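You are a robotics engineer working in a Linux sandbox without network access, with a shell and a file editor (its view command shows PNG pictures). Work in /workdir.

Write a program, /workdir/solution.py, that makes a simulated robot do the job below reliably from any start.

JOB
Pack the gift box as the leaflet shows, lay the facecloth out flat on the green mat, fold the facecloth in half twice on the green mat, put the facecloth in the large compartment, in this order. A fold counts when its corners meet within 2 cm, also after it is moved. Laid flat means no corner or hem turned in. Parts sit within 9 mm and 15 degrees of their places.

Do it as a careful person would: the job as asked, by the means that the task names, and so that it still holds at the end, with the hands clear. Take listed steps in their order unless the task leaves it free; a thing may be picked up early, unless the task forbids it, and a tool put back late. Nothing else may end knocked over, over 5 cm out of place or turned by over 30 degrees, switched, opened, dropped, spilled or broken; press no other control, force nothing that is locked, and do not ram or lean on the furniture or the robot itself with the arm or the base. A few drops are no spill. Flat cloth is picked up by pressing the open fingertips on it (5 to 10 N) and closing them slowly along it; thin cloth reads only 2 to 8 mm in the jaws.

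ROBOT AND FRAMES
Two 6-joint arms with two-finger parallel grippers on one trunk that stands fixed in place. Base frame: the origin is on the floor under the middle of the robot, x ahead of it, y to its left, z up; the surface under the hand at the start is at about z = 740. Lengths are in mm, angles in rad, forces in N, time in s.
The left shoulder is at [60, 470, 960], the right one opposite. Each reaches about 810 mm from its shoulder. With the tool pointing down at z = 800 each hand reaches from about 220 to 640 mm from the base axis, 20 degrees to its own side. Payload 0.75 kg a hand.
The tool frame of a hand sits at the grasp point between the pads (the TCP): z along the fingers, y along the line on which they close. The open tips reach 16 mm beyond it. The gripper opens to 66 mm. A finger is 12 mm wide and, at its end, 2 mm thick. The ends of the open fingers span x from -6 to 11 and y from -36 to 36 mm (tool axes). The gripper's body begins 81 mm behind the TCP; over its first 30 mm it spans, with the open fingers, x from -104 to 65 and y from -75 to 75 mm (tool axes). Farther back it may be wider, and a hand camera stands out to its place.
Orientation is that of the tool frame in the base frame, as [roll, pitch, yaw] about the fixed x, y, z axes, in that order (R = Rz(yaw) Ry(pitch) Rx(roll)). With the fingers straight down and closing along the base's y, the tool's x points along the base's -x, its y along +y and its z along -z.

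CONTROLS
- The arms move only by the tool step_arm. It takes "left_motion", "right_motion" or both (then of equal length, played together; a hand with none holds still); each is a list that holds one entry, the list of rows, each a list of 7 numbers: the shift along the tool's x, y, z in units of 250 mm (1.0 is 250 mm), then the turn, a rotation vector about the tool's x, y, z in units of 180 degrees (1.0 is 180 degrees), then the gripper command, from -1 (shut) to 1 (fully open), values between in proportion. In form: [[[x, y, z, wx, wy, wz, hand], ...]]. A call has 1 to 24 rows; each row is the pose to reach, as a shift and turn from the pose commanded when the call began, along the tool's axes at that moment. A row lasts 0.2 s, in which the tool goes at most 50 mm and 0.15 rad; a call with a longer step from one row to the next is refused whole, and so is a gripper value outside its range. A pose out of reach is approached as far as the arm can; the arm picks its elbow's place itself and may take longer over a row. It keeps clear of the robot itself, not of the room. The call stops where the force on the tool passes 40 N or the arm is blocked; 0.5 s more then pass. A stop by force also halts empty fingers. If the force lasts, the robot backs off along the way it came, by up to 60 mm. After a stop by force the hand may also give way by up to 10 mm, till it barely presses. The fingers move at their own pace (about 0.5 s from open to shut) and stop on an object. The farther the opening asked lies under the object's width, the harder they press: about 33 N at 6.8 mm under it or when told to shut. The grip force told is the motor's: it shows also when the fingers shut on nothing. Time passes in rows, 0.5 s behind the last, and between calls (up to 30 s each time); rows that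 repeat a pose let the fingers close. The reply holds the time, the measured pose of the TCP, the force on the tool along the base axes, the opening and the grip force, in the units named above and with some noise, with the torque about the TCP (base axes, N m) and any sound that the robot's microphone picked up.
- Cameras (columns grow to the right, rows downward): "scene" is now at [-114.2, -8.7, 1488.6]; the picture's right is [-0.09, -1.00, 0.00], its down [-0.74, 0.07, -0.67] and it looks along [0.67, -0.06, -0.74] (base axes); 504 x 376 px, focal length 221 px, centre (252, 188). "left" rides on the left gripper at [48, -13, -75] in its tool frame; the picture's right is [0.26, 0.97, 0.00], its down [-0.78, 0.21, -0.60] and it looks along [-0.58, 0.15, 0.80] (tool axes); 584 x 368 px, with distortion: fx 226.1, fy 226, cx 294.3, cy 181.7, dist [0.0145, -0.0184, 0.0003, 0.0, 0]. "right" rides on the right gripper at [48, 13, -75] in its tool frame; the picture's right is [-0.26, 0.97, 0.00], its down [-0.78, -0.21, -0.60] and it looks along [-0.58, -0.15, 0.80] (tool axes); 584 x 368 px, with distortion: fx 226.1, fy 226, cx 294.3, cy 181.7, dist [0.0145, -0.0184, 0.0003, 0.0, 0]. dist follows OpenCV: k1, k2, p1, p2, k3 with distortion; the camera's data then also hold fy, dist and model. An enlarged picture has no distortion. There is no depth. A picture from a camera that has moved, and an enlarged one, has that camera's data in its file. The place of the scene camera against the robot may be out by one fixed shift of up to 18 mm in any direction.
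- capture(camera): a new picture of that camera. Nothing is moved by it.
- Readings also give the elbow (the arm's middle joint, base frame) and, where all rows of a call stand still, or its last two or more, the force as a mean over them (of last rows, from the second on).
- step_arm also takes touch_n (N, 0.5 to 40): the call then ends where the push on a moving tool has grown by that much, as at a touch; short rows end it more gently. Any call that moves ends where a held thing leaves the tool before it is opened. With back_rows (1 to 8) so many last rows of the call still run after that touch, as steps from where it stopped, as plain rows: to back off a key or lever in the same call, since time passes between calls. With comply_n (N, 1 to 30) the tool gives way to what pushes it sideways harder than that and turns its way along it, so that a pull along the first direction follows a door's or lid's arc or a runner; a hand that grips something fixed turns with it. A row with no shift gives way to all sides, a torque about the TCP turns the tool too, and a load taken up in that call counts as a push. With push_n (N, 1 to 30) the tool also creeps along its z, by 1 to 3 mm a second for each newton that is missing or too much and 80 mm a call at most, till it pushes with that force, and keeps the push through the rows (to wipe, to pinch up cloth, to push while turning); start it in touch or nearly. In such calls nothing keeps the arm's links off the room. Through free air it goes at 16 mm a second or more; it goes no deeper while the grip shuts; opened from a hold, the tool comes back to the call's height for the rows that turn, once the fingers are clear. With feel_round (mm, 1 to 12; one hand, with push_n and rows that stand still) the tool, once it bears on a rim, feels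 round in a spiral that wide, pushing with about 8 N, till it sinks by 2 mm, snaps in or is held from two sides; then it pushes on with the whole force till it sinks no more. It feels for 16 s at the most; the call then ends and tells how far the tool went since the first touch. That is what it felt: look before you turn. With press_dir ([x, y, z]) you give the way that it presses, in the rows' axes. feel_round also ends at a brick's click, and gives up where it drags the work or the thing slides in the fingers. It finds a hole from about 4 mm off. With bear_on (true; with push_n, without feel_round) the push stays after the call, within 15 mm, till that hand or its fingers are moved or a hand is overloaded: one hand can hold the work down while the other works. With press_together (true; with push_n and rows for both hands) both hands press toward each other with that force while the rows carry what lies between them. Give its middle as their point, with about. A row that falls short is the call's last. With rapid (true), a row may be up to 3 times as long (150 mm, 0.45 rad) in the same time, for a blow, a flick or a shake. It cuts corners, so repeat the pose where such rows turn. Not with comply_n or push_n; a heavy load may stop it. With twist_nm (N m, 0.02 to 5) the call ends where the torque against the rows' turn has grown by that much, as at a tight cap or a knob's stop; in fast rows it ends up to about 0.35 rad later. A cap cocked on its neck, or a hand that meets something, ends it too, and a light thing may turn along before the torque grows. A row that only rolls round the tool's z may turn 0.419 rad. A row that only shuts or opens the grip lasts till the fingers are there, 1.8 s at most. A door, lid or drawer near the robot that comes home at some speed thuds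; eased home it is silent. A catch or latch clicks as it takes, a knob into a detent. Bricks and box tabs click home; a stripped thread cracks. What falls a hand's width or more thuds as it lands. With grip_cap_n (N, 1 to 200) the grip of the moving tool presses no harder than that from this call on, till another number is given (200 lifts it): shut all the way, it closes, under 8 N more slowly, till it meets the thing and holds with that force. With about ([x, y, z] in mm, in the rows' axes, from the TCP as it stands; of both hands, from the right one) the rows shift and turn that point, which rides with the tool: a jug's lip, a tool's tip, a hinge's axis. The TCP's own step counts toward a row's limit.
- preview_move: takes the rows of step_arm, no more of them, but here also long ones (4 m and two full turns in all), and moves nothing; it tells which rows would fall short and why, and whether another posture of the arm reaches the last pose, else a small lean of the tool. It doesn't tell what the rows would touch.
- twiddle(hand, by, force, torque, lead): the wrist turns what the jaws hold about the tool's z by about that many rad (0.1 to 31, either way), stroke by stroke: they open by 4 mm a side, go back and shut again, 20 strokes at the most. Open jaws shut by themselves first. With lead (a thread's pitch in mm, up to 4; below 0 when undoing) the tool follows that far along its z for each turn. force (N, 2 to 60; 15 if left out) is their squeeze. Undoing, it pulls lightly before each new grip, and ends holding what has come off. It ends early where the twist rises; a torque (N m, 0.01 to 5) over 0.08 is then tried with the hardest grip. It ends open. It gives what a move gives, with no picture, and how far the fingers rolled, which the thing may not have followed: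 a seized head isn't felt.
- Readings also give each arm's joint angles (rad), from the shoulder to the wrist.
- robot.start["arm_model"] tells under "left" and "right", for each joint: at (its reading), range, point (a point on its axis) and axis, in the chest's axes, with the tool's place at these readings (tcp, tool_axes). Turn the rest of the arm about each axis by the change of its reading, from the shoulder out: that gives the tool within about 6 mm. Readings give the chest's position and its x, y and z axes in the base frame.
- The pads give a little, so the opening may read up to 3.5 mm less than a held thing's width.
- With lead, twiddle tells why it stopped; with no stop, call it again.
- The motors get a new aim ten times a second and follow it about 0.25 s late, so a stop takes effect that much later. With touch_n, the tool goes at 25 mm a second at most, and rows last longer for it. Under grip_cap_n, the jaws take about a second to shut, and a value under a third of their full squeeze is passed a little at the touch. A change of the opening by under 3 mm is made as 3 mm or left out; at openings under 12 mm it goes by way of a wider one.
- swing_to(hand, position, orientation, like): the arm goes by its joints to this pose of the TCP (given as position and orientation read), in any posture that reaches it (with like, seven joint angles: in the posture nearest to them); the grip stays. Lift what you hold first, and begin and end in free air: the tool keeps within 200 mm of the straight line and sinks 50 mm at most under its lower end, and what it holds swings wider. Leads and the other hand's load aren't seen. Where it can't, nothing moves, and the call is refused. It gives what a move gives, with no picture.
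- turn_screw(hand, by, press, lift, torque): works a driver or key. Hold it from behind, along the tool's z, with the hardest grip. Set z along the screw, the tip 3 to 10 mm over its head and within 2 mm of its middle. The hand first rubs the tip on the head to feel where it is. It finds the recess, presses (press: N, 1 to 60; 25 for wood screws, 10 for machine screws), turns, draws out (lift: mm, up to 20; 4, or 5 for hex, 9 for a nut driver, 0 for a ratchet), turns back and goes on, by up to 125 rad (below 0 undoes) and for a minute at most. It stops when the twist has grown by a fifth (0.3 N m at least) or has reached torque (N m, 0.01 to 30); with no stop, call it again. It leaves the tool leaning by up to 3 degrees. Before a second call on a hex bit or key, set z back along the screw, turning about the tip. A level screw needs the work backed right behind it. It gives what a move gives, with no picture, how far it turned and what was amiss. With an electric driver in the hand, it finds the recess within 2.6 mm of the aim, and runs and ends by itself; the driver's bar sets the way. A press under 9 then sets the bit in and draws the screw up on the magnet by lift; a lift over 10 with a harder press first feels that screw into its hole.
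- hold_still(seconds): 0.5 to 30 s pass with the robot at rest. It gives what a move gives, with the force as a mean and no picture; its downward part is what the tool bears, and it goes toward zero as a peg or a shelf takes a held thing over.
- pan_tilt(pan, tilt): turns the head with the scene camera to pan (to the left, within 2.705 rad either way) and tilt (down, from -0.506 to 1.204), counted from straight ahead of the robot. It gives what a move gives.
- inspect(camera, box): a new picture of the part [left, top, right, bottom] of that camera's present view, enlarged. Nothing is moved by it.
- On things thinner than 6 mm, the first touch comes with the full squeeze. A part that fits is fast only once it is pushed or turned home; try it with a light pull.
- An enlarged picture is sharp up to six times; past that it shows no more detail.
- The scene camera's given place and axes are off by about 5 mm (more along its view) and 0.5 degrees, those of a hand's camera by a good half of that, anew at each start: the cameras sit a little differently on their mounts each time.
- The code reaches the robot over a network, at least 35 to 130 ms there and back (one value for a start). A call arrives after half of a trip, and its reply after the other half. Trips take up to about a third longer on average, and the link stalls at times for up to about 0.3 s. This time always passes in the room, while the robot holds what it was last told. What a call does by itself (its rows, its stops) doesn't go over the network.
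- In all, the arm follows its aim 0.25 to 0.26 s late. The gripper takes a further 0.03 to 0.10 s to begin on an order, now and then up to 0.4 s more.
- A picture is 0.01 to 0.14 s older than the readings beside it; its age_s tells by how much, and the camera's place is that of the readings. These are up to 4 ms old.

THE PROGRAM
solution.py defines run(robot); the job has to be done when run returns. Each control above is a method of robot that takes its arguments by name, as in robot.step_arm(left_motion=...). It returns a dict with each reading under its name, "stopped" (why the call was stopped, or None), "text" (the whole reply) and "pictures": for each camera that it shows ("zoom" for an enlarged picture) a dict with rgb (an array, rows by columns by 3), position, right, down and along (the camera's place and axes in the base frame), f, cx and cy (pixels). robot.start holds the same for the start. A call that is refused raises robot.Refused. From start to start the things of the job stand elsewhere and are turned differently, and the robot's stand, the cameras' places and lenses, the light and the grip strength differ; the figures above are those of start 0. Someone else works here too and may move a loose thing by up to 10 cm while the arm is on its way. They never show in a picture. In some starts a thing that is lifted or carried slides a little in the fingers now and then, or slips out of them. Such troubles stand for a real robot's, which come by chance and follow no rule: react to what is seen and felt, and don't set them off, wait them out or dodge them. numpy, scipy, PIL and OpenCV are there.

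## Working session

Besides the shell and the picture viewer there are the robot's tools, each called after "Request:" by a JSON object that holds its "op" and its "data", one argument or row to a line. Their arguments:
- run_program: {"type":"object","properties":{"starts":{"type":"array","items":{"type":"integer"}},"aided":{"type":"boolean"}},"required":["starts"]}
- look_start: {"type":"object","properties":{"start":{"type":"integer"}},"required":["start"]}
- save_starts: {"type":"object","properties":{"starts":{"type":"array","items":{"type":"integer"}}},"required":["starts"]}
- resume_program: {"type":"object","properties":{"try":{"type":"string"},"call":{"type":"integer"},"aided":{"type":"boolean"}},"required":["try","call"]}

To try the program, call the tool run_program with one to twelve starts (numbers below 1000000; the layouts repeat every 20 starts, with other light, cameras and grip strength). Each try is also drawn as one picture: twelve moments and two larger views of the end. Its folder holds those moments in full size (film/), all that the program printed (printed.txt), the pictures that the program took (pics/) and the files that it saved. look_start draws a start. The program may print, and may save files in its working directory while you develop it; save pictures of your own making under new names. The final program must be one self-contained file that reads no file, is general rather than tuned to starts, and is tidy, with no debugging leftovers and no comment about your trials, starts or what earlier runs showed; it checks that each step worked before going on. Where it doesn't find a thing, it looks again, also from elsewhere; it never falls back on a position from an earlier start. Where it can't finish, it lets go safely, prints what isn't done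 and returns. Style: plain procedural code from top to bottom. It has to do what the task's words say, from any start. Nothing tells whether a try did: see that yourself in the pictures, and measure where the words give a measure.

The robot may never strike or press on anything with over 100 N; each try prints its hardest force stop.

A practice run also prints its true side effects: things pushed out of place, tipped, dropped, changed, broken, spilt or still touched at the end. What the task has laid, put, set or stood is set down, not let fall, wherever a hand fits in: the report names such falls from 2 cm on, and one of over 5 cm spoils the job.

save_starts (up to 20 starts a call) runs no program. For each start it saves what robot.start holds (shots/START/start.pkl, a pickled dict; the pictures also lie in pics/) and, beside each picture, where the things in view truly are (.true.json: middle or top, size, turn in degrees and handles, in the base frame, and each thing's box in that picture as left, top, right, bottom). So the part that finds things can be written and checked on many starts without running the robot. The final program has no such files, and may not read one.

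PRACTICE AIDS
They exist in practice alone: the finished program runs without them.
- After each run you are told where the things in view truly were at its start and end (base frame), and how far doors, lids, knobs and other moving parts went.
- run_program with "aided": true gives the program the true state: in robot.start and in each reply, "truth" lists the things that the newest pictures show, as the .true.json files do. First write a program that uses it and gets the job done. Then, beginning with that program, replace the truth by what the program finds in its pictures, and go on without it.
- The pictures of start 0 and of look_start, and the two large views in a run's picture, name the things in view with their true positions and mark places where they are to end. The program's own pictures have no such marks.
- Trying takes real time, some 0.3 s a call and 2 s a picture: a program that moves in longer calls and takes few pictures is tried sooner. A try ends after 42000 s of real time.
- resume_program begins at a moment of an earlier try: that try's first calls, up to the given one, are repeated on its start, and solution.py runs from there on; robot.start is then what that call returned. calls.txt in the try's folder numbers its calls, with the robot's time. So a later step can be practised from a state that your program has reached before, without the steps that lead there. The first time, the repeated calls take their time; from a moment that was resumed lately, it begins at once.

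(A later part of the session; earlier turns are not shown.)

```bash
cd /workdir/dev; cat m6_cloth.py | sed -n 330,630p
```

```text
    for _ in range(4):
        view = look_at(compartment(70), 20)
        inside = ndimage.distance_transform_edt(cloth_mask(view, compartment(70)))
        spots = carry(place_frame(S['box']), level_grid((-130, -50), (-60, 71), BOX_FLOOR, 10).reshape(-1, 3))
        depths = sample(inside, project(view, spots + 12 * UP)) * norm(spots[0] - view['frame'][:3, 3]) / view['focal'][0]
        if depths.max() < 8:
            return
        if pinch({'right': grip_pose('right', spots[depths.argmax()], S['box'][2] + 90)}, 30, 44):
            go('right', [hold_pose('right', in_box(-90, y, TABLE + z), S['aim']['right'][3]) for y, z in ((20, 200), (40, 370))], step=25)
        put_down()


def stroke(hand, spot, way, travel):
    """Press the shut fingers on the cloth at this spot and slide it so far toward `way`."""
    pose = pinch_pose(hand, spot - UP, bearing(way) + 90)
    if pose is None or not go(hand, [within_reach(hand, shifted(pose, z * UP)) for z in (130, 40)], 0, step=40, turn=7.5):
        return
    settle(hand, within=2, tries=1)
    go(hand, pose, step=8, rest=1)
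    start, reach = tips_now(hand), travel + 4
    for _ in range(3):
        go(hand, within_reach(hand, shifted(pose, reach * way)), step=5)
        slid = (tips_now(hand) - start) @ way
        log('stroke', tips_now(hand) - start, start - spot, S['reply'][hand + '_ft_force'])  #D
        if slid > travel - 2:
            break
        reach += min(8, travel - slid)
    go(hand, [within_reach(hand, shifted(pose, slid * way + z * UP)) for z in (0, 30, 110)], step=12)
    S['width'][hand] = 66.0
    park(hand)


def smooth_corner(cloth):
    """Where a ridge shortens the hems at a near corner, slide that corner out to their full length; False if there is none."""
    near_right, near_left, far_left, far_right = square_corners(cloth)
    slack = np.maximum(0, SIDE - 2 - hem_lengths(cloth))
    hand, corner, beside, behind, side_slack = 'right', near_right, near_left, far_right, slack[3]
    if slack[1] > max(slack[3], 8):
        hand, corner, beside, behind, side_slack = 'left', near_left, near_right, far_left, slack[1]
    outward_hems = unit(corner - beside), unit(corner - behind)
    shift = slack[0] * outward_hems[0] + side_slack * outward_hems[1]
    if cloth['area'] < 0.88 * SIDE ** 2 or slack[2] > 12 or not 10 < norm(shift) < 60:
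        return False
    log('SMOOTH', hand, shift)  #D
    stroke(hand, corner - 17 * sum(outward_hems), unit(shift), norm(shift))
    return True


def flatten_cloth():
    """Open the cloth out and lay it down, again and again until it lies flat on the mat; returns its top view."""
    misses = strokes = 0
    while S['reply']['clock'] < PATIENCE:
        fetch_cloth()
        cloth = flat_view()
        if lies_flat(cloth) and lies_in_place(cloth):
            return cloth
        if strokes < 2 and not lies_flat(cloth) and smooth_corner(cloth):
            strokes += 1
            continue
        misses, strokes = 0 if pinch_corner(misses) else misses + 1, 0
        if not misses and take_lowest_corner() and lay_tent() and pinch_apex():
            lay_square()
        put_down()
    raise RuntimeError('the facecloth would not lie flat')


def first_fold(cloth):
    """Pinch the middles of the side hems, lift the cloth doubled, and drag it down away from the robot."""
    near_right, near_left, far_left, far_right = square_corners(cloth)
    right, left = (nearest_rim(cloth, far + (SIDE / 2 + 2.5) * unit(near - far)) for near, far in ((near_right, far_right), (near_left, far_left)))
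    along = unit(left - right)
    poses = {'right': grip_pose('right', right + 20 * along, bearing(along)), 'left': grip_pose('left', left - 20 * along, bearing(-along))}
    log('fold poses', poses, bearing(along))  #D
    if not pinch(poses, 5, 44):
        return False
    span, x = hands_apart(), seen_from('mat', (left + right) / 2)[0]
    move_pair([sheet_poses(x, 160, span), sheet_poses(-150, 160, span)], step=20)
    span = stretch(lambda span: sheet_poses(-185, 150, span), span + 10)
    if not move_pair([sheet_poses(-185, 145, span)], rest=2):
        return False
    settle(*HANDS, within=8, tries=0)
    snap('hang', [tips_now('left'), tips_now('right'), on_mat(-150, 0)], 60)  #D
    path = [(14, 124), (55, 90), (95, 55), (135, 25), (160, 12), (175, 8)]
    return move_pair([sheet_poses(dragged - 185, z, span) for dragged, z in path], step=15)


def scoop_pose(hand, lower_tip, inward, width):
    """The pose that leans toward `inward` as far as the gripper's body allows, with the lower fingertip at this point."""
    tilt = min(60 if hand == 'left' else 55, 45 + width / 4)
    across = np.cos(np.radians(tilt)) * inward + np.sin(np.radians(tilt)) * UP
    return tips_pose(lower_tip + (width / 2 + 2) * across, wrap(bearing(inward) + 90, 180), tilt * inward)


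def scoop_way(hand, edge, inward, depth, width):
    """The direction nearest to `inward` in which the hand has the room and the reach to scoop at this edge, or None."""
    for short, turn in itertools.product((0, 5, 10), (0, -3, 3, -6, 6, 9)):
        way = rot_z(np.radians(turn)) @ inward
        stages = ((-17, 0, width), (depth - short, 0, width), (depth - short, 0, 10), (depth - short + 22, 70, 10))
        poses = [scoop_pose(hand, edge + x * way + z * UP, way, opened) for x, z, opened in stages]
        if all(reachable(hand, pose) for pose in poses) and has_room(hand, poses[0], 3):
            return way
    return None


def scoop(hand, edge, inward, depth, width):
    """Work the lower finger over the mat under an edge and shut the upper one on it; False if the hand met something.

    The finger saws along the edge as it goes in, so that the hems ride up on it and are not pushed ahead.
    """
    def pose(x, z, aside=0, opened=width):
        return within_reach(hand, scoop_pose(hand, edge + x * inward + z * UP + aside * np.cross(UP, inward), inward, opened), 2)

    def lag():
        return tips_aim(hand) - tips_now(hand)

    if not go(hand, [within_reach(hand, shifted(pose(-17, 0), z * UP)) for z in (130, 20)], width, step=40, turn=7.5):
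        return False
    settle(hand, within=1.5, tries=2)
    if not go(hand, [pose(-17, 6), pose(-17, -2)], step=8) or lag()[2] < -10:
        return False
    level = -2 - lag()[2]
    log('scoop probe', level, lag(), S['reply'][hand + '_ft_force'])  #D
    go(hand, pose(-7, level), step=4)
    log('scoop trial', lag(), S['reply'][hand + '_ft_force'])  #D
    level += min(0, lag()[2]) - 0.5
    strokes = [pose(x, level + np.clip(x - 7, 0, 14) / 7, aside) for x, aside in zip(np.linspace(-4, depth, len(SAWING[hand])), SAWING[hand])]
    if not go(hand, [*strokes, pose(depth, level + 2)], step=9):
        return False
    log('scoop in', lag(), S['reply'][hand + '_ft_force'])  #D
    go(hand, pose(depth, level + 1), grip_cap_n=200)
    H['tag'] = 'edge'; look(hand); H['tag'] = 'edgeH'; look_at([edge], 80); H['tag'] = None; log('IN', stack())  #D
    for _ in range(4):
        widths = [*np.arange(opening(hand) - 6, 9, -6), 0]
        play({hand: [pose(depth, level + 1, 0, max(opened, 10)) for opened in widths]}, {hand: widths})
        if not slipped():
            break
    squeeze(hand)
    return True


def lean_back(hand, point, way, yaw, most):
    """A pose at the point with the wrist ahead of the fingers toward `way`, by `most` degrees or as many as it can."""
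    poses = (tips_pose(point, yaw, -lean * way) for lean in np.arange(most, -30, -3))
    return next((pose for pose in poses if reachable(hand, pose)), hold_pose(hand, point, yaw))


def slip_off(hand, way, width, aside):
    """Open, lower finger nearly still, then draw the fingers off the held edge: so far toward `way`, and up."""
    tool = pose_frame(S['aim'][hand])
    upper = tool[:3, 1] * -np.sign(tool[:3, 1] @ way)
    opened = within_reach(hand, shifted(S['aim'][hand], 0.3 * (width - opening(hand)) * (upper @ UP * UP + 0.4 * upper)))
    go(hand, opened, width, step=3, rest=1)
    first = shifted(opened, aside * way + 8 * UP)
    go(hand, [within_reach(hand, shifted(first, z * UP + extra * way)) for z, extra in ((0, 0), (35, 8), (110, 8))], step=10)


def take_end(hand, cloth, offset, depth, width):
    """Scoop up the folded cloth's end on this hand's side, and look that no layer stays behind.

    Returns how far the grip lies from the near corner, along that end and inward, and how far the hand is turned from it; or None.
    """
    side = -MIRROR[hand]
    for attempt in range(3):
        corner, along, _ = short_end(cloth, side)
        edge, inward = corner + (offset - 7 * attempt) * along, side * np.cross(along, UP)
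        way = scoop_way(hand, edge, inward, depth, width)
        log('ROOM', hand, seen_from('box', corner)[1] - BOX_WIDE, bearing(along) - S['box'][2], way is not None and bearing(way) - bearing(inward))  #D
        if way is None or not scoop(hand, edge, way, depth, width):
            break
        gripped, low = tips_now(hand) - corner, S['aim'][hand]
        go(hand, [within_reach(hand, shifted(low, x * way + z * UP), 2) for x, z in ((2, 20), (22, 70))], step=12)
        H['ftag'] = 'lifted'  #D
        stayed = top_values(flat_view(), 'mask', [corner + s * along + t * inward for s in (5, 10, 15) for t in (12, 18, 24)]).mean()
        H['ftag'] = 'flat'; log('TAKE', hand, opening(hand), 'stayed', stayed, gripped @ along, gripped @ inward, stack())  #D
        if holds_cloth(hand) and stayed < 0.4:
            return gripped @ along, gripped @ inward, bearing(way) - bearing(inward)
        go(hand, [shifted(low, 20 * UP), shifted(low, 8 * UP)], step=12)
        slip_off(hand, -way, width, depth + 10)
        park(hand)
        cloth = flat_view()
    return None


def second_fold(cloth):
    """Take both layers at the strip's left end, draw the strip away from the box, and turn that half over like a page.

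    Returns where the lower half's corners lie, or None.
    """
    grip = take_end('left', cloth, 51, 26, 60)
    if grip is None:
        return None
    corner, along, _ = short_end(cloth, -1)
    away, start = heading(S['mat'][2] + 90), tips_aim('left') * (1, 1, 0) + MAT_TOP * UP
    go('left', hold_pose('left', start + 50 * UP, S['aim']['left'][3], -10 * away), step=12)
    for _ in range(3):
        pull = BOX_WIDE + SCOOP_ROOM - seen_from('box', corner)[1]
        if pull < 3:
            break
        start += (pull + 13) * away
        go('left', hold_pose('left', start + 50 * UP, S['aim']['left'][3], -10 * away), step=12)
        H['ftag'] = 'pulled'  #D
        corner, along, _ = short_end(flat_view(), -1)
        H['ftag'] = 'flat'; log('PULLED', stack(), 'corner', seen_from('mat', corner), bearing(along) - S['mat'][2])  #D
    inward = np.cross(UP, along)
    end = corner + (grip[0] - 0.5) * along + (grip[1] - 3.5) * inward
    way, yaw = unit(end - start), bearing(along) + grip[2]
    path = [hold_pose('left', start + share * (end - start) + z * UP, yaw, lean * way) for share, z, lean in ((0.22, 72, 10), (0.5, 88, 5))]
    path += [lean_back('left', start + share * (end - start) + z * UP, way, yaw, lean) for share, z, lean in ((0.8, 62, 25), (0.97, 30, 42), (1, 18, 42))]
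    go('left', path[:4], step=12)
    settle('left', within=2, tries=1)
    go('left', path[4], step=12)
    snap('turn', [start, end], 90); log('TURNED', stack(), S['aim']['left'], tips_now('left') - tips_aim('left'))  #D
    held = holds_cloth('left')
    slip_off('left', way, 36, 30)
    return corner + 3 * inward if held else None


def stow_cloth(cloth):
    """Take all four layers at their hems, lift the packet over the wall and drag it down in the large compartment.

    The fingers keep the lean at which they took hold until the packet lies, for bending it more would shear its layers.
    """
    def pose(y, z, lean=55):
        return hold_pose('right', in_box(grip[0] - 135, y, BOX_FLOOR + z), S['box'][2] + grip[2], lean * heading(S['box'][2] + grip[2] + 90))

    grip = take_end('right', cloth, 53, 34, 50)
    if grip is None:
        return False
    here, deeper = seen_from('box', tips_aim('right'))[1], grip[1] - 39
    go('right', [pose(here + 5, 100), pose(here + 10, 180), pose(60, 180), pose(60, 135 - deeper)], step=15, rest=3)
    snap('carry', [tips_now('right'), in_box(-67, 60)], 90); log('HUNG', stack('box'), seen_from('box', tips_now('right')), grip)  #D
    go('right', [pose(54, 105 - deeper), pose(24, 75), pose(deeper - 16, 48)], step=12)
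    snap('carry', [tips_now('right'), in_box(-67, 60)], 90); log('DRAGGED', steps())  #D
    go('right', [pose(deeper - 23, 27, 40), pose(deeper - 27, 14, 22)], step=12)
    snap('carry', [tips_now('right'), in_box(-67, 60)], 90); log('LAID', H.get('lean'), steps())  #D
    held = holds_cloth('right')
    slip_off('right', heading(S['box'][2] - 90), 60, 8)
    return held


def corner_spread(corner, yaw, hidden):
    """How far apart the packet's corners lie: those that the right hand's camera finds near `corner`, and any that may be hidden."""
    target, views = corner + (5, 5, 12), []
    for turn, slant in ((20, 30), (45, 38), (70, 30)):
        toward_eye = np.cos(np.radians(slant)) * UP - np.sin(np.radians(slant)) * heading(yaw + turn)
        poses = (camera_pose('right', target + reach * toward_eye, target, yaw + 60 + spin, 12)
                 for reach, spin in itertools.product((210, 250, 300), (0, -30, 30, -60, 60)))
        pose = next((pose for pose in poses if reachable('right', pose) and has_room('right', pose)), None)
        if pose is not None:
            go('right', [pose] if views else [within_reach('right', shifted(pose, 50 * UP)), pose], 66, step=40, rest=2)
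            views.append(look_at(target, 60, 'right'))
    park('right')
    place = flat_frame(*corner[:2], MAT_TOP, yaw)
    found = layer_corners(views, place) if len(views) > 1 else []
    if H['truth']: log('LAYERS', np.round(found).astype(int).tolist(), 'true', np.round(sorted(carry(np.linalg.inv(place), corners()), key=lambda p: p[2])).astype(int).tolist(), 'hidden', [carry(np.linalg.inv(place), p)[:2] for p in hidden])  #D
    else: log('LAYERS', np.round(found).astype(int).tolist())  #D
    H.setdefault('spreads', []).append(dict(views=views, place=place, hidden=hidden, truth=corners() if H['truth'] else None, call=H['calls']))  #D
    if len(found) < 2 or found[:, 2].max() < 17:
        return np.inf
    return distance.pdist(np.array([*carry(place, found), *hidden])[:, :2]).max()


def fold_and_stow(cloth):
    """One go at both folds and at the box, with a look after each; True if the packet then lies there with its corners together."""
    folded = first_fold(cloth)
    put_down()
    H['ftag'] = 'fold1'  #D
    strip = flat_view()
    H['ftag'] = 'flat'; log('STACK1', folded, is_strip(strip), fold1_text(), stack(), [round(short_end(strip, side)[2]) for side in (-1, 1)])  #D
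    if not (folded and is_strip(strip)):
        return False
    ckpt('fold1_%d' % H['calls'])  #D
    follow('box', look_at_box())
    lower_corners = second_fold(strip)
    put_down()
    H['ftag'] = 'fold2'  #D
    packet = flat_view()
    H['ftag'] = 'flat'; log('STACK2', lower_corners is not None, is_packet(packet), steps())  #D
    if lower_corners is None or not is_packet(packet):
        return False
    apart = corner_spread(lower_corners, S['mat'][2], [lower_corners])
    log('SPREAD mat %.1f' % apart, spread())  #D
    apart = 0 if H.get('always') else apart  #D
    if apart > CORNERS_MEET:
        return False
    ckpt('fold2_%d' % H['calls'])  #D
    follow('box', look_at_box())
    stowed = stow_cloth(flat_view())
    put_down()
    H['tag'] = 'stowed'  #D
    if not (stowed and follow('box', look_at_box()) and lies_in_compartment()):
        H['tag'] = None; log('STACK3', False, steps())  #D
        return False
    H['tag'] = None; log('STACK3', True, steps())  #D
    apart = corner_spread(in_box(-135, -58), S['box'][2], [])
    log('SPREAD box %.1f' % apart, spread())  #D
    return apart <= CORNERS_MEET
```

```bash
cd /workdir/dev; cat m5_clothsee.py
```

```text
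# ---------------------------------------------------------------- seeing the cloth

SIDE = 288.0                                # of the facecloth's outline
HALF = 147.0                                # from its corners to a fold
PITCH = 1.5                                 # of a top view


def disc(radius):
    size = 2 * int(round(radius)) + 1
    return cv2.getStructuringElement(cv2.MORPH_ELLIPSE, (size, size))


def morph(mask, operation, radius):
    return cv2.morphologyEx(mask.astype(np.uint8), operation, disc(radius)) > 0


def largest_part(mask):
    labels, count = ndimage.label(mask)
    return labels == np.argmax(np.bincount(labels.ravel(), minlength=2)[1:]) + 1


def tint(view, sigma=0.8):
    """log(green / red) and log(blue / green), counted from what this camera makes of the mat."""
    return np.diff(log_colour(view, sigma), axis=2) - S['mat_tint'][view['name']]


def cloth_mask(view, region):
    """The facecloth's pixels, yellow with white stripes, within the outline of the points `region`."""
    scale = view['focal'][0] / norm(np.mean(region, axis=0) - view['frame'][:3, 3])
    green, blue = np.moveaxis(tint(view), 2, 0)
    on, level = hull_mask(view, mat_corners(-3)), blur(view['rgb'][..., 1], 0.8)
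    allowed = hull_mask(view, region) & clear_of_fingers(view) & (green < -0.27) & (green > -0.95)
    allowed &= on | (level > 0.3 * np.percentile(level[allowed], 90)) if allowed.any() else False
    yellow = morph(allowed & (blue < -0.36), cv2.MORPH_OPEN, 1.5 * scale)
    yellow &= largest_part(morph(yellow, cv2.MORPH_CLOSE, 11 * scale))
    if not yellow.any():
        return yellow
    bright = view['rgb'][..., 1] > 0.8 * np.median(view['rgb'][..., 1][yellow])
    white = morph(allowed & bright & (blue > -0.01), cv2.MORPH_OPEN, 2 * scale) & morph(yellow, cv2.MORPH_DILATE, 14 * scale)
    between = allowed & morph(yellow | white, cv2.MORPH_CLOSE, 11 * scale)
    rims = allowed & (green < -0.32) & on & (bright | morph(yellow, cv2.MORPH_DILATE, 16 * scale))
    rims = morph(rims, cv2.MORPH_OPEN, 1.2 * scale)
    return ndimage.binary_fill_holes(largest_part(morph(yellow | white | between | rims, cv2.MORPH_CLOSE, 2 * scale)))


def grain(view):
    """The fine texture of a picture, at an even contrast."""
    level = np.log(view['rgb'][..., :2].mean(axis=2) + 8)
    detail = blur(level, 0.6) - blur(level, 2.2)
    return detail / np.sqrt(blur(detail ** 2, 2.5) + 2e-5) * clear_of_fingers(view)


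def relief(views, mask, origin, normal, depths):
    """The places of the first view's masked pixels, by matching the views on planes `depths` along `normal`."""
    low, high = np.maximum([columns.min() - 8, rows.min() - 8], 0), np.array([columns.max(), rows.max()]) + 9
    crop = np.s_[low[1]:high[1], low[0]:high[0]]
    grains = [grain(view) for view in views]
    own, inside, eye = grains[0][crop], mask[crop].astype(np.float32), views[0]['frame'][:3, 3]
    frame_corners = vec((0, 0), (1, 0), (1, 1), (0, 1)) * (high - low)
    lines, scores = sight_lines(views[0], frame_corners + low), []
    for depth in depths:
        on_plane = eye + lines * (((origin - eye) @ normal + depth) / (lines @ normal))[:, None]
        agree = energy = 0
        for view, other in zip(views[1:], grains[1:]):
            warp = cv2.getPerspectiveTransform(np.float32(frame_corners), np.float32(project(view, on_plane)))
            other = cv2.warpPerspective(other, warp, own.shape[::-1], flags=cv2.INTER_LINEAR | cv2.WARP_INVERSE_MAP)
            agree, energy = agree + own * other, energy + (own ** 2 * (other != 0) + other ** 2) / 2
        scores.append(sum(share * blur(agree * inside, sigma) / (blur(energy * inside, sigma) + 0.05) for sigma, share in ((2.5, 0.6), (7, 0.4))))
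    depth, score = np.zeros((2, *own.shape), np.float32)
    depth[mask[crop]], score[mask[crop]] = peaks(np.array(scores)[:, mask[crop]].T, depths)
    sure = score > 0.4
    sure &= abs(depth - ndimage.median_filter(nearest_values(depth, sure), 15)) < 6
    patches = ndimage.label(sure & (ndimage.morphological_gradient(nearest_values(depth, sure), 3) < 8))[0]
    sure = (patches > 0) & (np.bincount(patches.ravel())[patches] > 120)
    depth = cv2.medianBlur(nearest_values(depth, sure), 5)[mask[crop]]
    lines = sight_lines(views[0], np.c_[columns, rows])
    return eye + lines * (((origin - eye) @ normal + depth) / (lines @ normal))[:, None]


def nearest_values(image, known):
    """The image with every unknown pixel taken from the nearest known one."""
    return image[tuple(ndimage.distance_transform_edt(~known, return_distances=False, return_indices=True))]


def top_view(points, floor):
    """The cloth from straight above: heights over `floor` on a grid, and its outline (anticlockwise, every mm)."""
    origin = points[:, :2].min(axis=0) - 30
    cells = np.round((points[:, :2] - origin) / PITCH).astype(int)
    height = np.full(cells.max(axis=0) + 21, -99, np.float32)
    np.maximum.at(height, tuple(cells.T), points[:, 2] - floor)
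    seen = height > -99
    mask = ndimage.binary_fill_holes(largest_part(morph(morph(seen, cv2.MORPH_CLOSE, 2), cv2.MORPH_OPEN, 1)))
    rim = max(cv2.findContours(mask.astype(np.uint8), cv2.RETR_EXTERNAL, cv2.CHAIN_APPROX_NONE)[0], key=len)[:, 0, ::-1]
    rim = ndimage.gaussian_filter1d(origin + PITCH * rim, 1.2, axis=0, mode='wrap')
    length = np.r_[0, np.cumsum(np.linalg.norm(np.diff(rim, axis=0), axis=1))]
    outline = np.stack([np.interp(np.arange(length[-1]), length, rim[:, k]) for k in (0, 1)], axis=1)
    return dict(origin=origin, mask=mask, height=nearest_values(height, seen) * mask, outline=outline, floor=floor,
                area=mask.sum() * PITCH ** 2, middle=np.r_[origin + PITCH * np.argwhere(mask).mean(axis=0), floor])


def top_values(cloth, key, points):
    return sample(cloth[key], ((np.asarray(points)[..., :2] - cloth['origin']) / PITCH)[..., ::-1])


def fit_line(points):
    """Middle, direction (from the first point toward the last) and scatter of a run of points."""
    middle = points.mean(axis=0)
    _, spread, axes = np.linalg.svd(points - middle, full_matrices=False)
    return middle, axes[0] * np.sign(axes[0] @ (points[-1] - points[0])), spread[-1] / np.sqrt(len(points))


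def crossing(a, u, b, v):
    return a + u * np.linalg.lstsq(np.c_[u, -v], b - a, rcond=None)[0][0]


def outline_corners(cloth):
    """The outline's convex corners, each with a `doubt` that is low for a true corner lying single and flat."""
    outline, found = cloth['outline'], []
    back, ahead = (unit(np.roll(outline, k, axis=0) - outline) for k in (24, -24))
    bend = np.degrees(np.arctan2(ahead[:, 0] * back[:, 1] - ahead[:, 1] * back[:, 0], np.sum(ahead * back, axis=1))) % 360
    for k in np.nonzero((bend == ndimage.minimum_filter1d(bend, 31, mode='wrap')) & (bend < 148))[0]:
        (a, u, rough_a), (b, v, rough_b) = (fit_line(outline[(k + sense * np.arange(6, 42)) % len(outline)]) for sense in (1, -1))
        tip, inward = crossing(a, u, b, v), np.r_[unit(u + v), 0]
        blunt, angle = norm(tip - outline[k]), np.degrees(np.arccos(np.clip(u @ v, -1, 1)))
        tip = np.r_[tip if blunt < 6 else outline[k], cloth['floor']]
        heights = top_values(cloth, 'height', [tip[:2] + s * u + t * v for s in range(6, 40, 4) for t in range(6, 46 - s, 4)])
        doubt = abs(angle - 90) / 12 + max(0, blunt - 3) / 3 + (rough_a + rough_b) / 1.5 + max(0, np.percentile(heights, 80) - 7) / 4
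        found.append(dict(tip=tip, inward=inward, sides=(np.r_[u, 0], np.r_[v, 0]), angle=angle, height=float(np.median(heights)), doubt=doubt))
    return sorted(found, key=lambda corner: corner['doubt'])


def table_region():
    """The space in which the cloth may lie: the mat, the table to its left, and a little more."""
    return np.array([on_mat(x, y, z) for x in (-215, 260) for y in (-215, 330) for z in (TABLE, TABLE + 70)])


def compartment(height):
    """The corners of the large compartment, on its floor and so high over it."""
    return np.array([in_box(x, y, BOX_FLOOR + z) for x in (WALL - BOX_LONG, DIVIDER_X[0]) for y in (-BOX_WIDE, BOX_WIDE) for z in (0, height)])


def rough_outline(region):
    """Points round the cloth as the head camera sees it, taken to lie on the mat."""
    view = look_at(region, 0)
    mask = cloth_mask(view, region)
    if mask.sum() < 300:
        raise RuntimeError('the facecloth was not found')
    rim = cv2.findContours(mask.astype(np.uint8), cv2.RETR_EXTERNAL, cv2.CHAIN_APPROX_NONE)[0][0][::6, 0]
    return on_level(view, rim, MAT_TOP + 6)


def survey_poses(hand, points):
    """Three hand poses, as near and as steep as may be, from which all these points are seen."""
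    target = (points.min(axis=0) + points.max(axis=0)) / 2
    out = unit((target - S['shoulder'][hand]) * (1, 1, 0))
    side, options = np.cross(UP, out), []
    for reach, slant, turn, dip in itertools.product((280, 340, 400, 460, 520, 580), (5, 15, 25, 33), (0, -30, 30, -60, 60), (13, 17, 21, 25)):
        eye = target + reach * (np.cos(np.radians(slant)) * UP - np.sin(np.radians(slant)) * out)
        eyes = [eye + reach * (a * side - b * out) for a, b in ((0.14, 0.05), (0, 0), (-0.1, 0.11))]
        pose = camera_pose(hand, eye, target, bearing(out) + turn, dip)
        if reachable(hand, pose):
            cost = reach + 5 * slant + abs(turn) / 2 + 100 * max(0, 10 - free_margin(hand, pose, points))
            options.append((cost, eyes, bearing(out) + turn, dip))
    for _, eyes, yaw, dip in sorted(options, key=lambda option: option[0]):
        poses = [camera_pose(hand, eye, target, yaw, dip) for eye in eyes]
        if all(reachable(hand, pose) for pose in poses):
            return poses
    raise RuntimeError('the facecloth lies out of reach')


def survey_cloth(hand='left'):
    """Look at the lying cloth from three places and return its top view."""
    rough, views = rough_outline(table_region()), []
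    for pose in survey_poses(hand, rough):
        go(hand, pose, 66, step=40, turn=7.5, rest=2)
        views.append(look_at(rough, 60, hand))
        told = views[-1]['frame']
        close, found = align_view(views[-1], ['mat'], 4)
        if close < max(40, 0.7 * found):
            views[-1]['frame'] = told
    views = views[1:] + views[:1]
    mask = cloth_mask(views[0], np.r_[table_region()])
    cloth = top_view(relief(views, mask, on_mat(0, 0), UP, np.arange(-9, 100, 1.5)), MAT_TOP)
    cloth['corners'] = outline_corners(cloth)
    return cloth


def flat_view(height=3.0):
    """The top view of a cloth that lies low on the mat, from the head camera alone."""
    region = np.r_[mat_corners(60), mat_corners(60, MAT_TOP + 30)]
    view = look_at(region, 0)
    follow('mat', view)
    rows, columns = np.nonzero(cloth_mask(view, mat_corners(120)))
    if len(rows) < 300:
        rows, columns = np.nonzero(cloth_mask(view := look_at(table_region(), 0), table_region()))
    if len(rows) < 300:
        raise RuntimeError('the facecloth was not found')
    cloth = top_view(on_level(view, np.c_[columns, rows], MAT_TOP + height), MAT_TOP)
    cloth['corners'] = outline_corners(cloth)
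    return cloth


def corner_toward(cloth, direction):
    """The point of the outline that lies farthest toward this bearing on the mat."""
    way = heading(S['mat'][2] + direction)[:2]
    return np.r_[cloth['outline'][np.argmax(cloth['outline'] @ way)] + way, cloth['floor']]


def nearest_rim(cloth, point):
    return np.r_[cloth['outline'][np.argmin(np.linalg.norm(cloth['outline'] - point[:2], axis=1))], cloth['floor']]


def square_corners(cloth):
    """Near right, near left, far left and far right corner."""
    return np.array([corner_toward(cloth, direction) for direction in (-135, 135, 45, -45)])


def hem_lengths(cloth):
    """Of the near, left, far and right hem."""
    corners = square_corners(cloth)
    return np.linalg.norm(np.roll(corners, -1, axis=0) - corners, axis=1)


def bulge(cloth):
    """How far the outline strays from the straight lines between the four corners."""
    corners = np.float32(square_corners(cloth)[:, :2])
    return max(abs(cv2.pointPolygonTest(corners, (float(x), float(y)), True)) for x, y in cloth['outline'][::4])


def lies_flat(cloth):
    """Whether the whole square of the cloth is seen, with no corner or hem turned in."""
    return cloth['area'] > 0.985 * SIDE ** 2 and abs(hem_lengths(cloth) - SIDE + 2.5).max() < 13.5 and bulge(cloth) < 16


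def lies_in_place(cloth):
    """Whether the spread cloth lies wholly on the mat, and near enough for the right hand."""
    return abs(seen_from('mat', square_corners(cloth))[:, :2]).max() < MAT_HALF + 10 and seen_from('mat', cloth['middle'])[0] < 0


def short_end(cloth, side):
    """The near corner at the left (1) or right (-1) end of the folded cloth, the way along that end, and its length.

    The hems lie loose there, so the corner is counted back from the fold on the far side.
    """
    outline = cloth['outline']
    k = np.argmax(outline @ heading(S['mat'][2] + side * 135)[:2])
    hems = [fit_line(outline[(k + sense * np.arange(10, 80)) % len(outline)])[:2] for sense in (1, -1)]
    along = max((way for _, way in hems), key=lambda way: way @ heading(S['mat'][2])[:2])
    corner = crossing(*hems[0], *hems[1])
    corner = corner if norm(corner - outline[k]) < 15 else outline[k]
    ahead, inward = (outline - corner) @ along, (outline - corner) @ (side * along[::-1] * (1, -1))
    fold = ahead[(ahead > 100) & (abs(inward - 45) < 25)]
    length = np.median(fold) if len(fold) else 0.0
    return np.r_[corner + (length - HALF if len(fold) else 0) * along, cloth['floor']], np.r_[along, 0], length


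def is_strip(cloth):
    """Whether the outline is that of a cloth folded once, hem on hem."""
    return 0.5 < cloth['area'] / SIDE ** 2 < 0.58 and all(130 < short_end(cloth, side)[2] < 160 for side in (-1, 1))


def is_packet(cloth):
    return 0.24 < cloth['area'] / SIDE ** 2 < 0.33


def lies_in_compartment():
    """Whether the head camera sees a packet in the large compartment, and nothing of it over the walls."""
    region = [in_box(x, y, z) for x in (-BOX_LONG - 40, DIVIDER_X[0]) for y in (-BOX_WIDE - 60, BOX_WIDE + 60) for z in (TABLE, BOX_TOP + 20)]
    view = look_at(region, 0)
    rows, columns = np.nonzero(cloth_mask(view, region))
    if len(rows) < 300:
        return False
    cloth = top_view(seen_from('box', on_level(view, np.c_[columns, rows], BOX_FLOOR + 15)), BOX_FLOOR)
    log('boxed area %.3f' % (cloth['area'] / SIDE ** 2), cloth['outline'].min(axis=0), cloth['outline'].max(axis=0))  #D
    return is_packet(cloth) and bool(np.all(abs(cloth['outline'] - (-67.5, 0)) < (97 + 6, BOX_WIDE + 6)))


def layer_corners(views, place):
    """The corners (x, y, z) of the folded cloth's layers, in a frame whose axes run along its hems, near its origin.

    Seen from outside, hems are dark and the face above them is bright: a corner is where all views show such a right angle.
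    """
    heights, span, pitch, score = np.arange(2, 32, 1.5), (-40, 55), 0.5, 1.0
    grids = np.array([carry(place, level_grid(span, span, z, pitch)) for z in heights])
    for view in views:
        pixels, hems = project(view, grids), []
        level = ndimage.gaussian_filter(sample(log_colour(view)[..., 0], pixels), (0, 1.3, 1.3))
        for across, along in ((1, 2), (2, 1)):
            run = ndimage.uniform_filter1d(np.clip(np.gradient(level, axis=across) / 0.08, 0, 1), 16, axis=along)
            hems.append(np.roll(run, -9, along) - 0.5 * np.roll(run, 12, along))
        yellow = ndimage.uniform_filter(sample(tint(view)[..., 1] < -0.3, pixels), (0, 4, 4))
        score = score * np.maximum(np.minimum(*hems) * np.roll(yellow, (-4, -4), (1, 2)), 0) ** (1 / len(views))
    score = ndimage.gaussian_filter(score, (0.7, 1, 1))
    best = score.max(axis=0)
    found = np.argwhere((best == ndimage.maximum_filter(best, 11)) & (best > 0.34))
    return np.c_[span[0] + pitch * found, heights[score.argmax(axis=0)[tuple(found.T)]]]
```

```bash
cd /workdir/dev; cat m2_calib.py; cat final.sh
```

```text
# ---------------------------------------------------------------- mat, box and calibration

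MAT_HALF, MAT_TOP = 175.0, TABLE + 4
BOX_LONG, BOX_WIDE, BOX_TOP, BOX_FLOOR, WALL = 167.5, 103.5, TABLE + 40, TABLE + 3, 3.0
DIVIDER_TOP, DIVIDER_X = TABLE + 36, (30.5, 99.5)
ARM_DOUBT = np.r_[np.radians([1.2, 0.6, 0.6, 3, 3, 3]), 5, 5, 3, np.radians([0.3, 0.3]), 2, 2, 2, np.radians([0.3] * 3)]
SCENE_DOUBT = np.r_[10, 10, 10, np.radians([0.5] * 3)]


def rectangle(half_x, half_y, z):
    """The sides of a level rectangle, anticlockwise."""
    corners = [(half_x, -half_y, z), (half_x, half_y, z), (-half_x, half_y, z), (-half_x, -half_y, z)]
    return list(zip(corners, corners[1:] + corners[:1]))


def place_frame(place):
    """The frame of a thing that lies flat at [x, y, yaw]; its z stays that of the room."""
    return flat_frame(place[0], place[1], 0, place[2])


def find_mat(view, near=(450, 130), reach=260):
    """Rough place of the mat: a green square with no green round it."""
    inside, outside = (along_segments(rectangle(MAT_HALF + d, MAT_HALF + d, MAT_TOP), 25)[0] for d in (-8, 8))
    green = np.clip((greenness(view, 1.0) - 0.25) * 5, -1, 1)
    weights = np.r_[np.ones(len(inside)), -np.ones(len(outside))] / (2 * len(inside))
    return best_place(*search_places([(view, green, np.r_[inside, outside], weights)], near, reach, np.arange(-24, 25, 1.5)))


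def find_box(view, near=(450, -170), reach=260):
    """Rough place of the box: red walls round a floor that is not red."""
    walls = np.concatenate([along_segments(rectangle(BOX_LONG - 2, BOX_WIDE - 2, z), 20)[0] for z in (TABLE + 12, TABLE + 32)])
    floor = level_grid((-100, 20), (-50, 51), BOX_FLOOR, 25).reshape(-1, 3)
    red = np.clip((-greenness(view, 1.0) - 0.35) * 3, 0, 1)
    weights = np.r_[np.full(len(walls), 1 / len(walls)), np.full(len(floor), -1 / len(floor))]
    return best_place(*search_places([(view, red, np.r_[walls, floor], weights)], near, reach, np.arange(-30, 31, 1.5)))


def landmark_edges(name, eye):
    """Edges of the mat or box as (kind, points, directions) in its frame, as seen from `eye` in that frame.

    A step edge has the green of the mat, or the red of the box, on its left as seen from the eye.
    """
    if name == 'mat':
        lines = [pair for g in range(-150, 151, 50)
                 for pair in (((g, -150, MAT_TOP), (g, 150, MAT_TOP)), ((-150, g, MAT_TOP), (150, g, MAT_TOP)))]
        return [('grid', *along_segments(lines, 10)), ('green', *along_segments(rectangle(MAT_HALF, MAT_HALF, MAT_TOP), 10))]
    outer, inner = (BOX_LONG, BOX_WIDE), (BOX_LONG - WALL, BOX_WIDE - WALL)
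    steps = []
    for k, (a, b) in enumerate(rectangle(*outer, BOX_TOP)):
        from_outside = np.cross(np.subtract(b, a), eye - a)[2] < 0
        steps.append(rectangle(*inner, BOX_TOP)[k][::-1] if from_outside else (a, b))
    side = BOX_WIDE - WALL - 3
    dividers = [((x, -side, DIVIDER_TOP), (x, side, DIVIDER_TOP)) for x in DIVIDER_X]
    dividers += [((DIVIDER_X[0] + 4, y, DIVIDER_TOP), (DIVIDER_X[1] - 4, y, DIVIDER_TOP)) for y in (-50.75, 0, 50.75)]
    dividers += [((DIVIDER_X[1] + 4, y, DIVIDER_TOP), (BOX_LONG - 8, y, DIVIDER_TOP)) for y in (-33.8, 33.8)]
    return [('red', *along_segments(steps, 8)), ('divider', *along_segments(dividers, 8))]


def match_landmark(view, name, place, search):
    """Look `search` pixels to either side of the landmark's edges: (points, pixels, normals) of those found."""
    matrix = place_frame(place)
    if 'colour' not in view:
        view['colour'], view['clear'] = np.dstack([blur(view['rgb'][..., 1], 0.7), greenness(view)]), clear_of_fingers(view)
    offsets = np.arange(-search - 4, search + 4.1, 0.5)
    inner, found = offsets[8:-8], []
    for kind, points, directions in landmark_edges(name, carry(np.linalg.inv(matrix), view['frame'][:3, 3])):
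        pixels, normals, profile = cross_sections(view, view['colour'], carry(matrix, points), directions @ matrix[:3, :3].T, offsets)
        level, tint = np.log(profile[..., 0] + 8), profile[..., 1]
        left, right = tint[:, 1:-15], tint[:, 15:-1]
        if kind in ('grid', 'divider'):
            response = level[:, 8:-8] - np.maximum(level[:, 1:-15], level[:, 15:-1])
            if kind == 'grid':
                response *= np.minimum(left, right) > 0.2
            shape = profile[:, 8:-8, 0] * (response > 0.03)
        else:
            sense = 1 if kind == 'green' else -1
            response = sense * (left - right) * (sense * left > 0.3) * (sense * right < 0.45) / 5
            shape = abs(profile[:, 10:-6, 0] - profile[:, 6:-10, 0]) * (response > 0.05)
        offset, height = peaks(shape * np.maximum(response, 0) ** 0.25, inner)
        pixels = pixels + normals * offset[:, None]
        good = (height > 0) & in_picture(view, pixels, 6) & (sample(view['clear'], pixels) > 0.9)
        if kind in ('grid', 'divider') and search > 9:
            good[:] = False
        found.append((points[good], pixels[good], normals[good]))
    return [np.concatenate(parts) for parts in zip(*found)]


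def edge_gaps(view, camera, place, match):
    points, pixels, normals = match
    return np.sum((project(view, carry(place_frame(place), points), camera) - pixels) * normals, axis=1)


def robust_fit(gaps, start, doubt, scale, centre=None, rounds=4):
    """Gauss-Newton fit with Cauchy weights on the gaps and a normal prior on the parameters."""
    x = np.array(start, float)
    centre = x.copy() if centre is None else centre
    for _ in range(rounds):
        base = gaps(x)
        slopes = np.stack([(gaps(x + 1e-3 * doubt[k] * np.eye(len(x))[k]) - base) / 1e-3 for k in range(len(x))], axis=1)
        weights = 1 / (scale ** 2 + base ** 2)
        x = x - doubt * np.linalg.solve(slopes.T * weights @ slopes + np.eye(len(x)), slopes.T @ (weights * base) + (x - centre) / doubt)
    return x


def align_view(view, names, spread):
    """Match a view with the landmarks from a rough camera pose; keeps the matches in the view."""
    told = view['frame']
    pivot = (told @ np.linalg.inv(S['camera'][view['name']]))[:3, 3] if view['name'] != 'scene' else told[:3, 3]

    def moved(x):
        return frame(rot(x[3:]), pivot - rot(x[3:]) @ pivot + x[:3]) @ told

    x = np.zeros(6)
    for search in [s for s in (45, 32, 22, 14, 9, 6, 4, 3) if s <= spread]:
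        view['matches'] = {name: match_landmark(view, name, S[name], search) for name in names}
        x = robust_fit(lambda x: np.concatenate([edge_gaps(view, moved(x), S[name], m) for name, m in view['matches'].items()]),
                       x, np.r_[[4.0] * 3, [0.03] * 3], search / 3, np.zeros(6), 3)
        view['frame'] = moved(x)
    gaps = np.concatenate([edge_gaps(view, view['frame'], S[name], m) for name, m in view['matches'].items()])
    return int(np.sum(abs(gaps) < 1)), len(gaps)


def adjust(views):
    """Fit both arms, the head camera, the mat and the box to the matches of all views at once."""
    def unpack(x):
        return dict(left=x[:17], right=x[17:34], scene=x[34:40], mat=x[40:43], box=x[43:46])

    def gaps(x):
        values, result = unpack(x), []
        for view in views:
            camera = camera_frame(view, values[view['name']])
            result += [edge_gaps(view, camera, values[name], match) for name, match in view['matches'].items()]
        return np.concatenate(result)

    start = np.r_[S['errors']['left'], S['errors']['right'], S['scene_error'], S['mat'], S['box']]
    doubt = np.r_[ARM_DOUBT, ARM_DOUBT, SCENE_DOUBT, [100.0] * 6]
    for scale in (6.0, 1.0):
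        start = robust_fit(gaps, start, doubt, scale, np.r_[np.zeros(40), start[40:]], 3)
    values = unpack(start)
    S.update(errors={hand: values[hand] for hand in HANDS}, scene_error=values['scene'], mat=values['mat'], box=values['box'])
    for view in views:
        view['frame'] = camera_frame(view)
    return float(np.median(abs(gaps(start))))


def on_mat(x, y, z=MAT_TOP):
    return carry(place_frame(S['mat']), (x, y, z))


def in_box(x, y, z=BOX_FLOOR):
    return carry(place_frame(S['box']), (x, y, z))


def seen_from(name, points):
    """The points in the frame of the mat or of the box."""
    return carry(np.linalg.inv(place_frame(S[name])), points)


def mat_corners(beyond=0.0, z=MAT_TOP):
    return np.array([on_mat(x * (MAT_HALF + beyond), y * (MAT_HALF + beyond), z) for x in (-1, 1) for y in (-1, 1)])


def look_at_box():
    return look_at([in_box(x, y, z) for x in (-BOX_LONG, BOX_LONG) for y in (-BOX_WIDE, BOX_WIDE) for z in (TABLE, BOX_TOP + 55)], 30)


def follow(name, view):
    """Fit the mat or the box anew to a view of the head camera, in case it has been moved; False if it is not seen."""
    for place in (S[name], None):
        if place is None:
            view = look_at([S[name] * (1, 1, 0) + (x, y, TABLE) for x in (-280, 280) for y in (-280, 280)], 0)
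            place = dict(mat=find_mat, box=find_box)[name](view, S[name], 130)[0]
        for search in (14, 9, 5, 3):
            match = match_landmark(view, name, place, search)
            place = robust_fit(lambda x: edge_gaps(view, view['frame'], x, match), place, vec(10, 10, 3), search / 4, rounds=3)
        close = np.sum(abs(edge_gaps(view, view['frame'], place, match)) < 0.8)
        log(name, place - S[name], close, len(match[0]))  #D
        if close > max(45, 0.55 * len(match[0])):
            S[name] = place if norm(place - S[name]) > 0.8 else S[name]
            return True
    return False


def within_reach(hand, pose, step=10):
    """The pose, drawn toward the shoulder as far as needed for the arm to reach it."""
    pose = np.array(pose, float)
    for _ in range(400 // step):
        if reachable(hand, pose):
            break
        pose[:2] += step * unit(S['shoulder'][hand][:2] - pose[:2])
    return pose


def calibrate():
    """Find the mat and the box, then fit the errors of both arms and all cameras to pictures of them."""
    for hand in HANDS:
        pin_command(hand)
    park(*HANDS)
    for pan, tilt in ((-0.1, 0.8), (0.15, 0.9), (-0.3, 0.9)):
        S['reply'] = S['robot'].pan_tilt(pan=pan, tilt=tilt)
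        S['mat'], score = find_mat(look('scene'))
        if score > 0.4:
            break
    else:
        raise RuntimeError('the green mat was not found')
    S['box'] = vec(S['mat'][0], S['mat'][1] - 310, 0)
    views = [look_at(mat_corners(), 35)]
    align_view(views[0], ['mat'], 22)
    adjust(views)
    S['box'], score = find_box(look_at([(200, -450, TABLE), (700, 100, TABLE), (200, 100, TABLE), (700, -450, TABLE)]))
    if score < 0.25:
        raise RuntimeError('the gift box was not found')
    views.append(look_at_box())
    align_view(views[1], ['box'], 14)
    adjust(views)
    stations = {
        'left': [pose_at(on_mat(-120, 0, TABLE + 240), 0), pose_at(on_mat(-170, -90, TABLE + 140), 25),
                 pose_at(on_mat(-190, 90, TABLE + 110), -10, 20, 70), pose_at(on_mat(-60, 140, TABLE + 130), -90),
                 pose_at(on_mat(70, 130, TABLE + 140), -150), pose_at(on_mat(30, -40, TABLE + 170), -45, 25),
                 pose_at(on_mat(-150, 30, TABLE + 380), -20, 10)],
        'right': [pose_at(on_mat(-150, -190, TABLE + 230), 55, 10), pose_at(on_mat(-160, -110, TABLE + 140), 25, 25, 60),
                  pose_at(on_mat(-90, -170, TABLE + 130), 115, 20, 60), pose_at(in_box(10, 0, TABLE + 160), 10, 10),
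                  pose_at(in_box(-40, 50, TABLE + 190), -70), pose_at(in_box(-190, -30, TABLE + 190), 15),
                  pose_at(in_box(-30, -190, TABLE + 230), 90)]}
    for hand in HANDS:
        taken = 0
        for station in stations[hand]:
            station = within_reach(hand, station)
            go(hand, [shifted(S['aim'][hand], max(0, station[2] - S['aim'][hand][2]) * UP), station] if taken else station)
            view = look(hand)
            names = ['mat'] if hand == 'left' or taken == 0 else ['mat', 'box']
            close, found = align_view(view, names, (45, 22, 14, 9)[min(taken, 3)])
            if close > max(50, 0.6 * found):
                views.append(view)
                adjust(views)
                taken += 1
                S['aim'][hand] = frame_pose(hand, tool_now(hand))
        if taken < 4:
            raise RuntimeError(f'the {hand} hand could not be calibrated')
        park(hand)
    for view in views:
        align_view(view, list(view['matches']), 4)
    for name in ('scene', *HANDS):
        tints = np.concatenate([np.diff(log_colour(view), axis=2)[hull_mask(view, mat_corners(-10)) & view['clear']]
                                for view in views if view['name'] == name])
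        S['mat_tint'][name] = np.median(tints[tints[:, 0] > np.percentile(tints[:, 0], 40)], axis=0)
    return adjust(views)
#!/bin/bash
# build the final program: modules without the lines marked #D
cd /workdir; cat dev/m[0-9]_*.py | grep -v '#D$' > ${1:-solution.py}; python3 -m py_compile ${1:-solution.py} && wc -l ${1:-solution.py}; grep -nE "\blog\(|H\[|H\.get|snap\(|ckpt" ${1:-solution.py} | grep -v 'np\.log'
```

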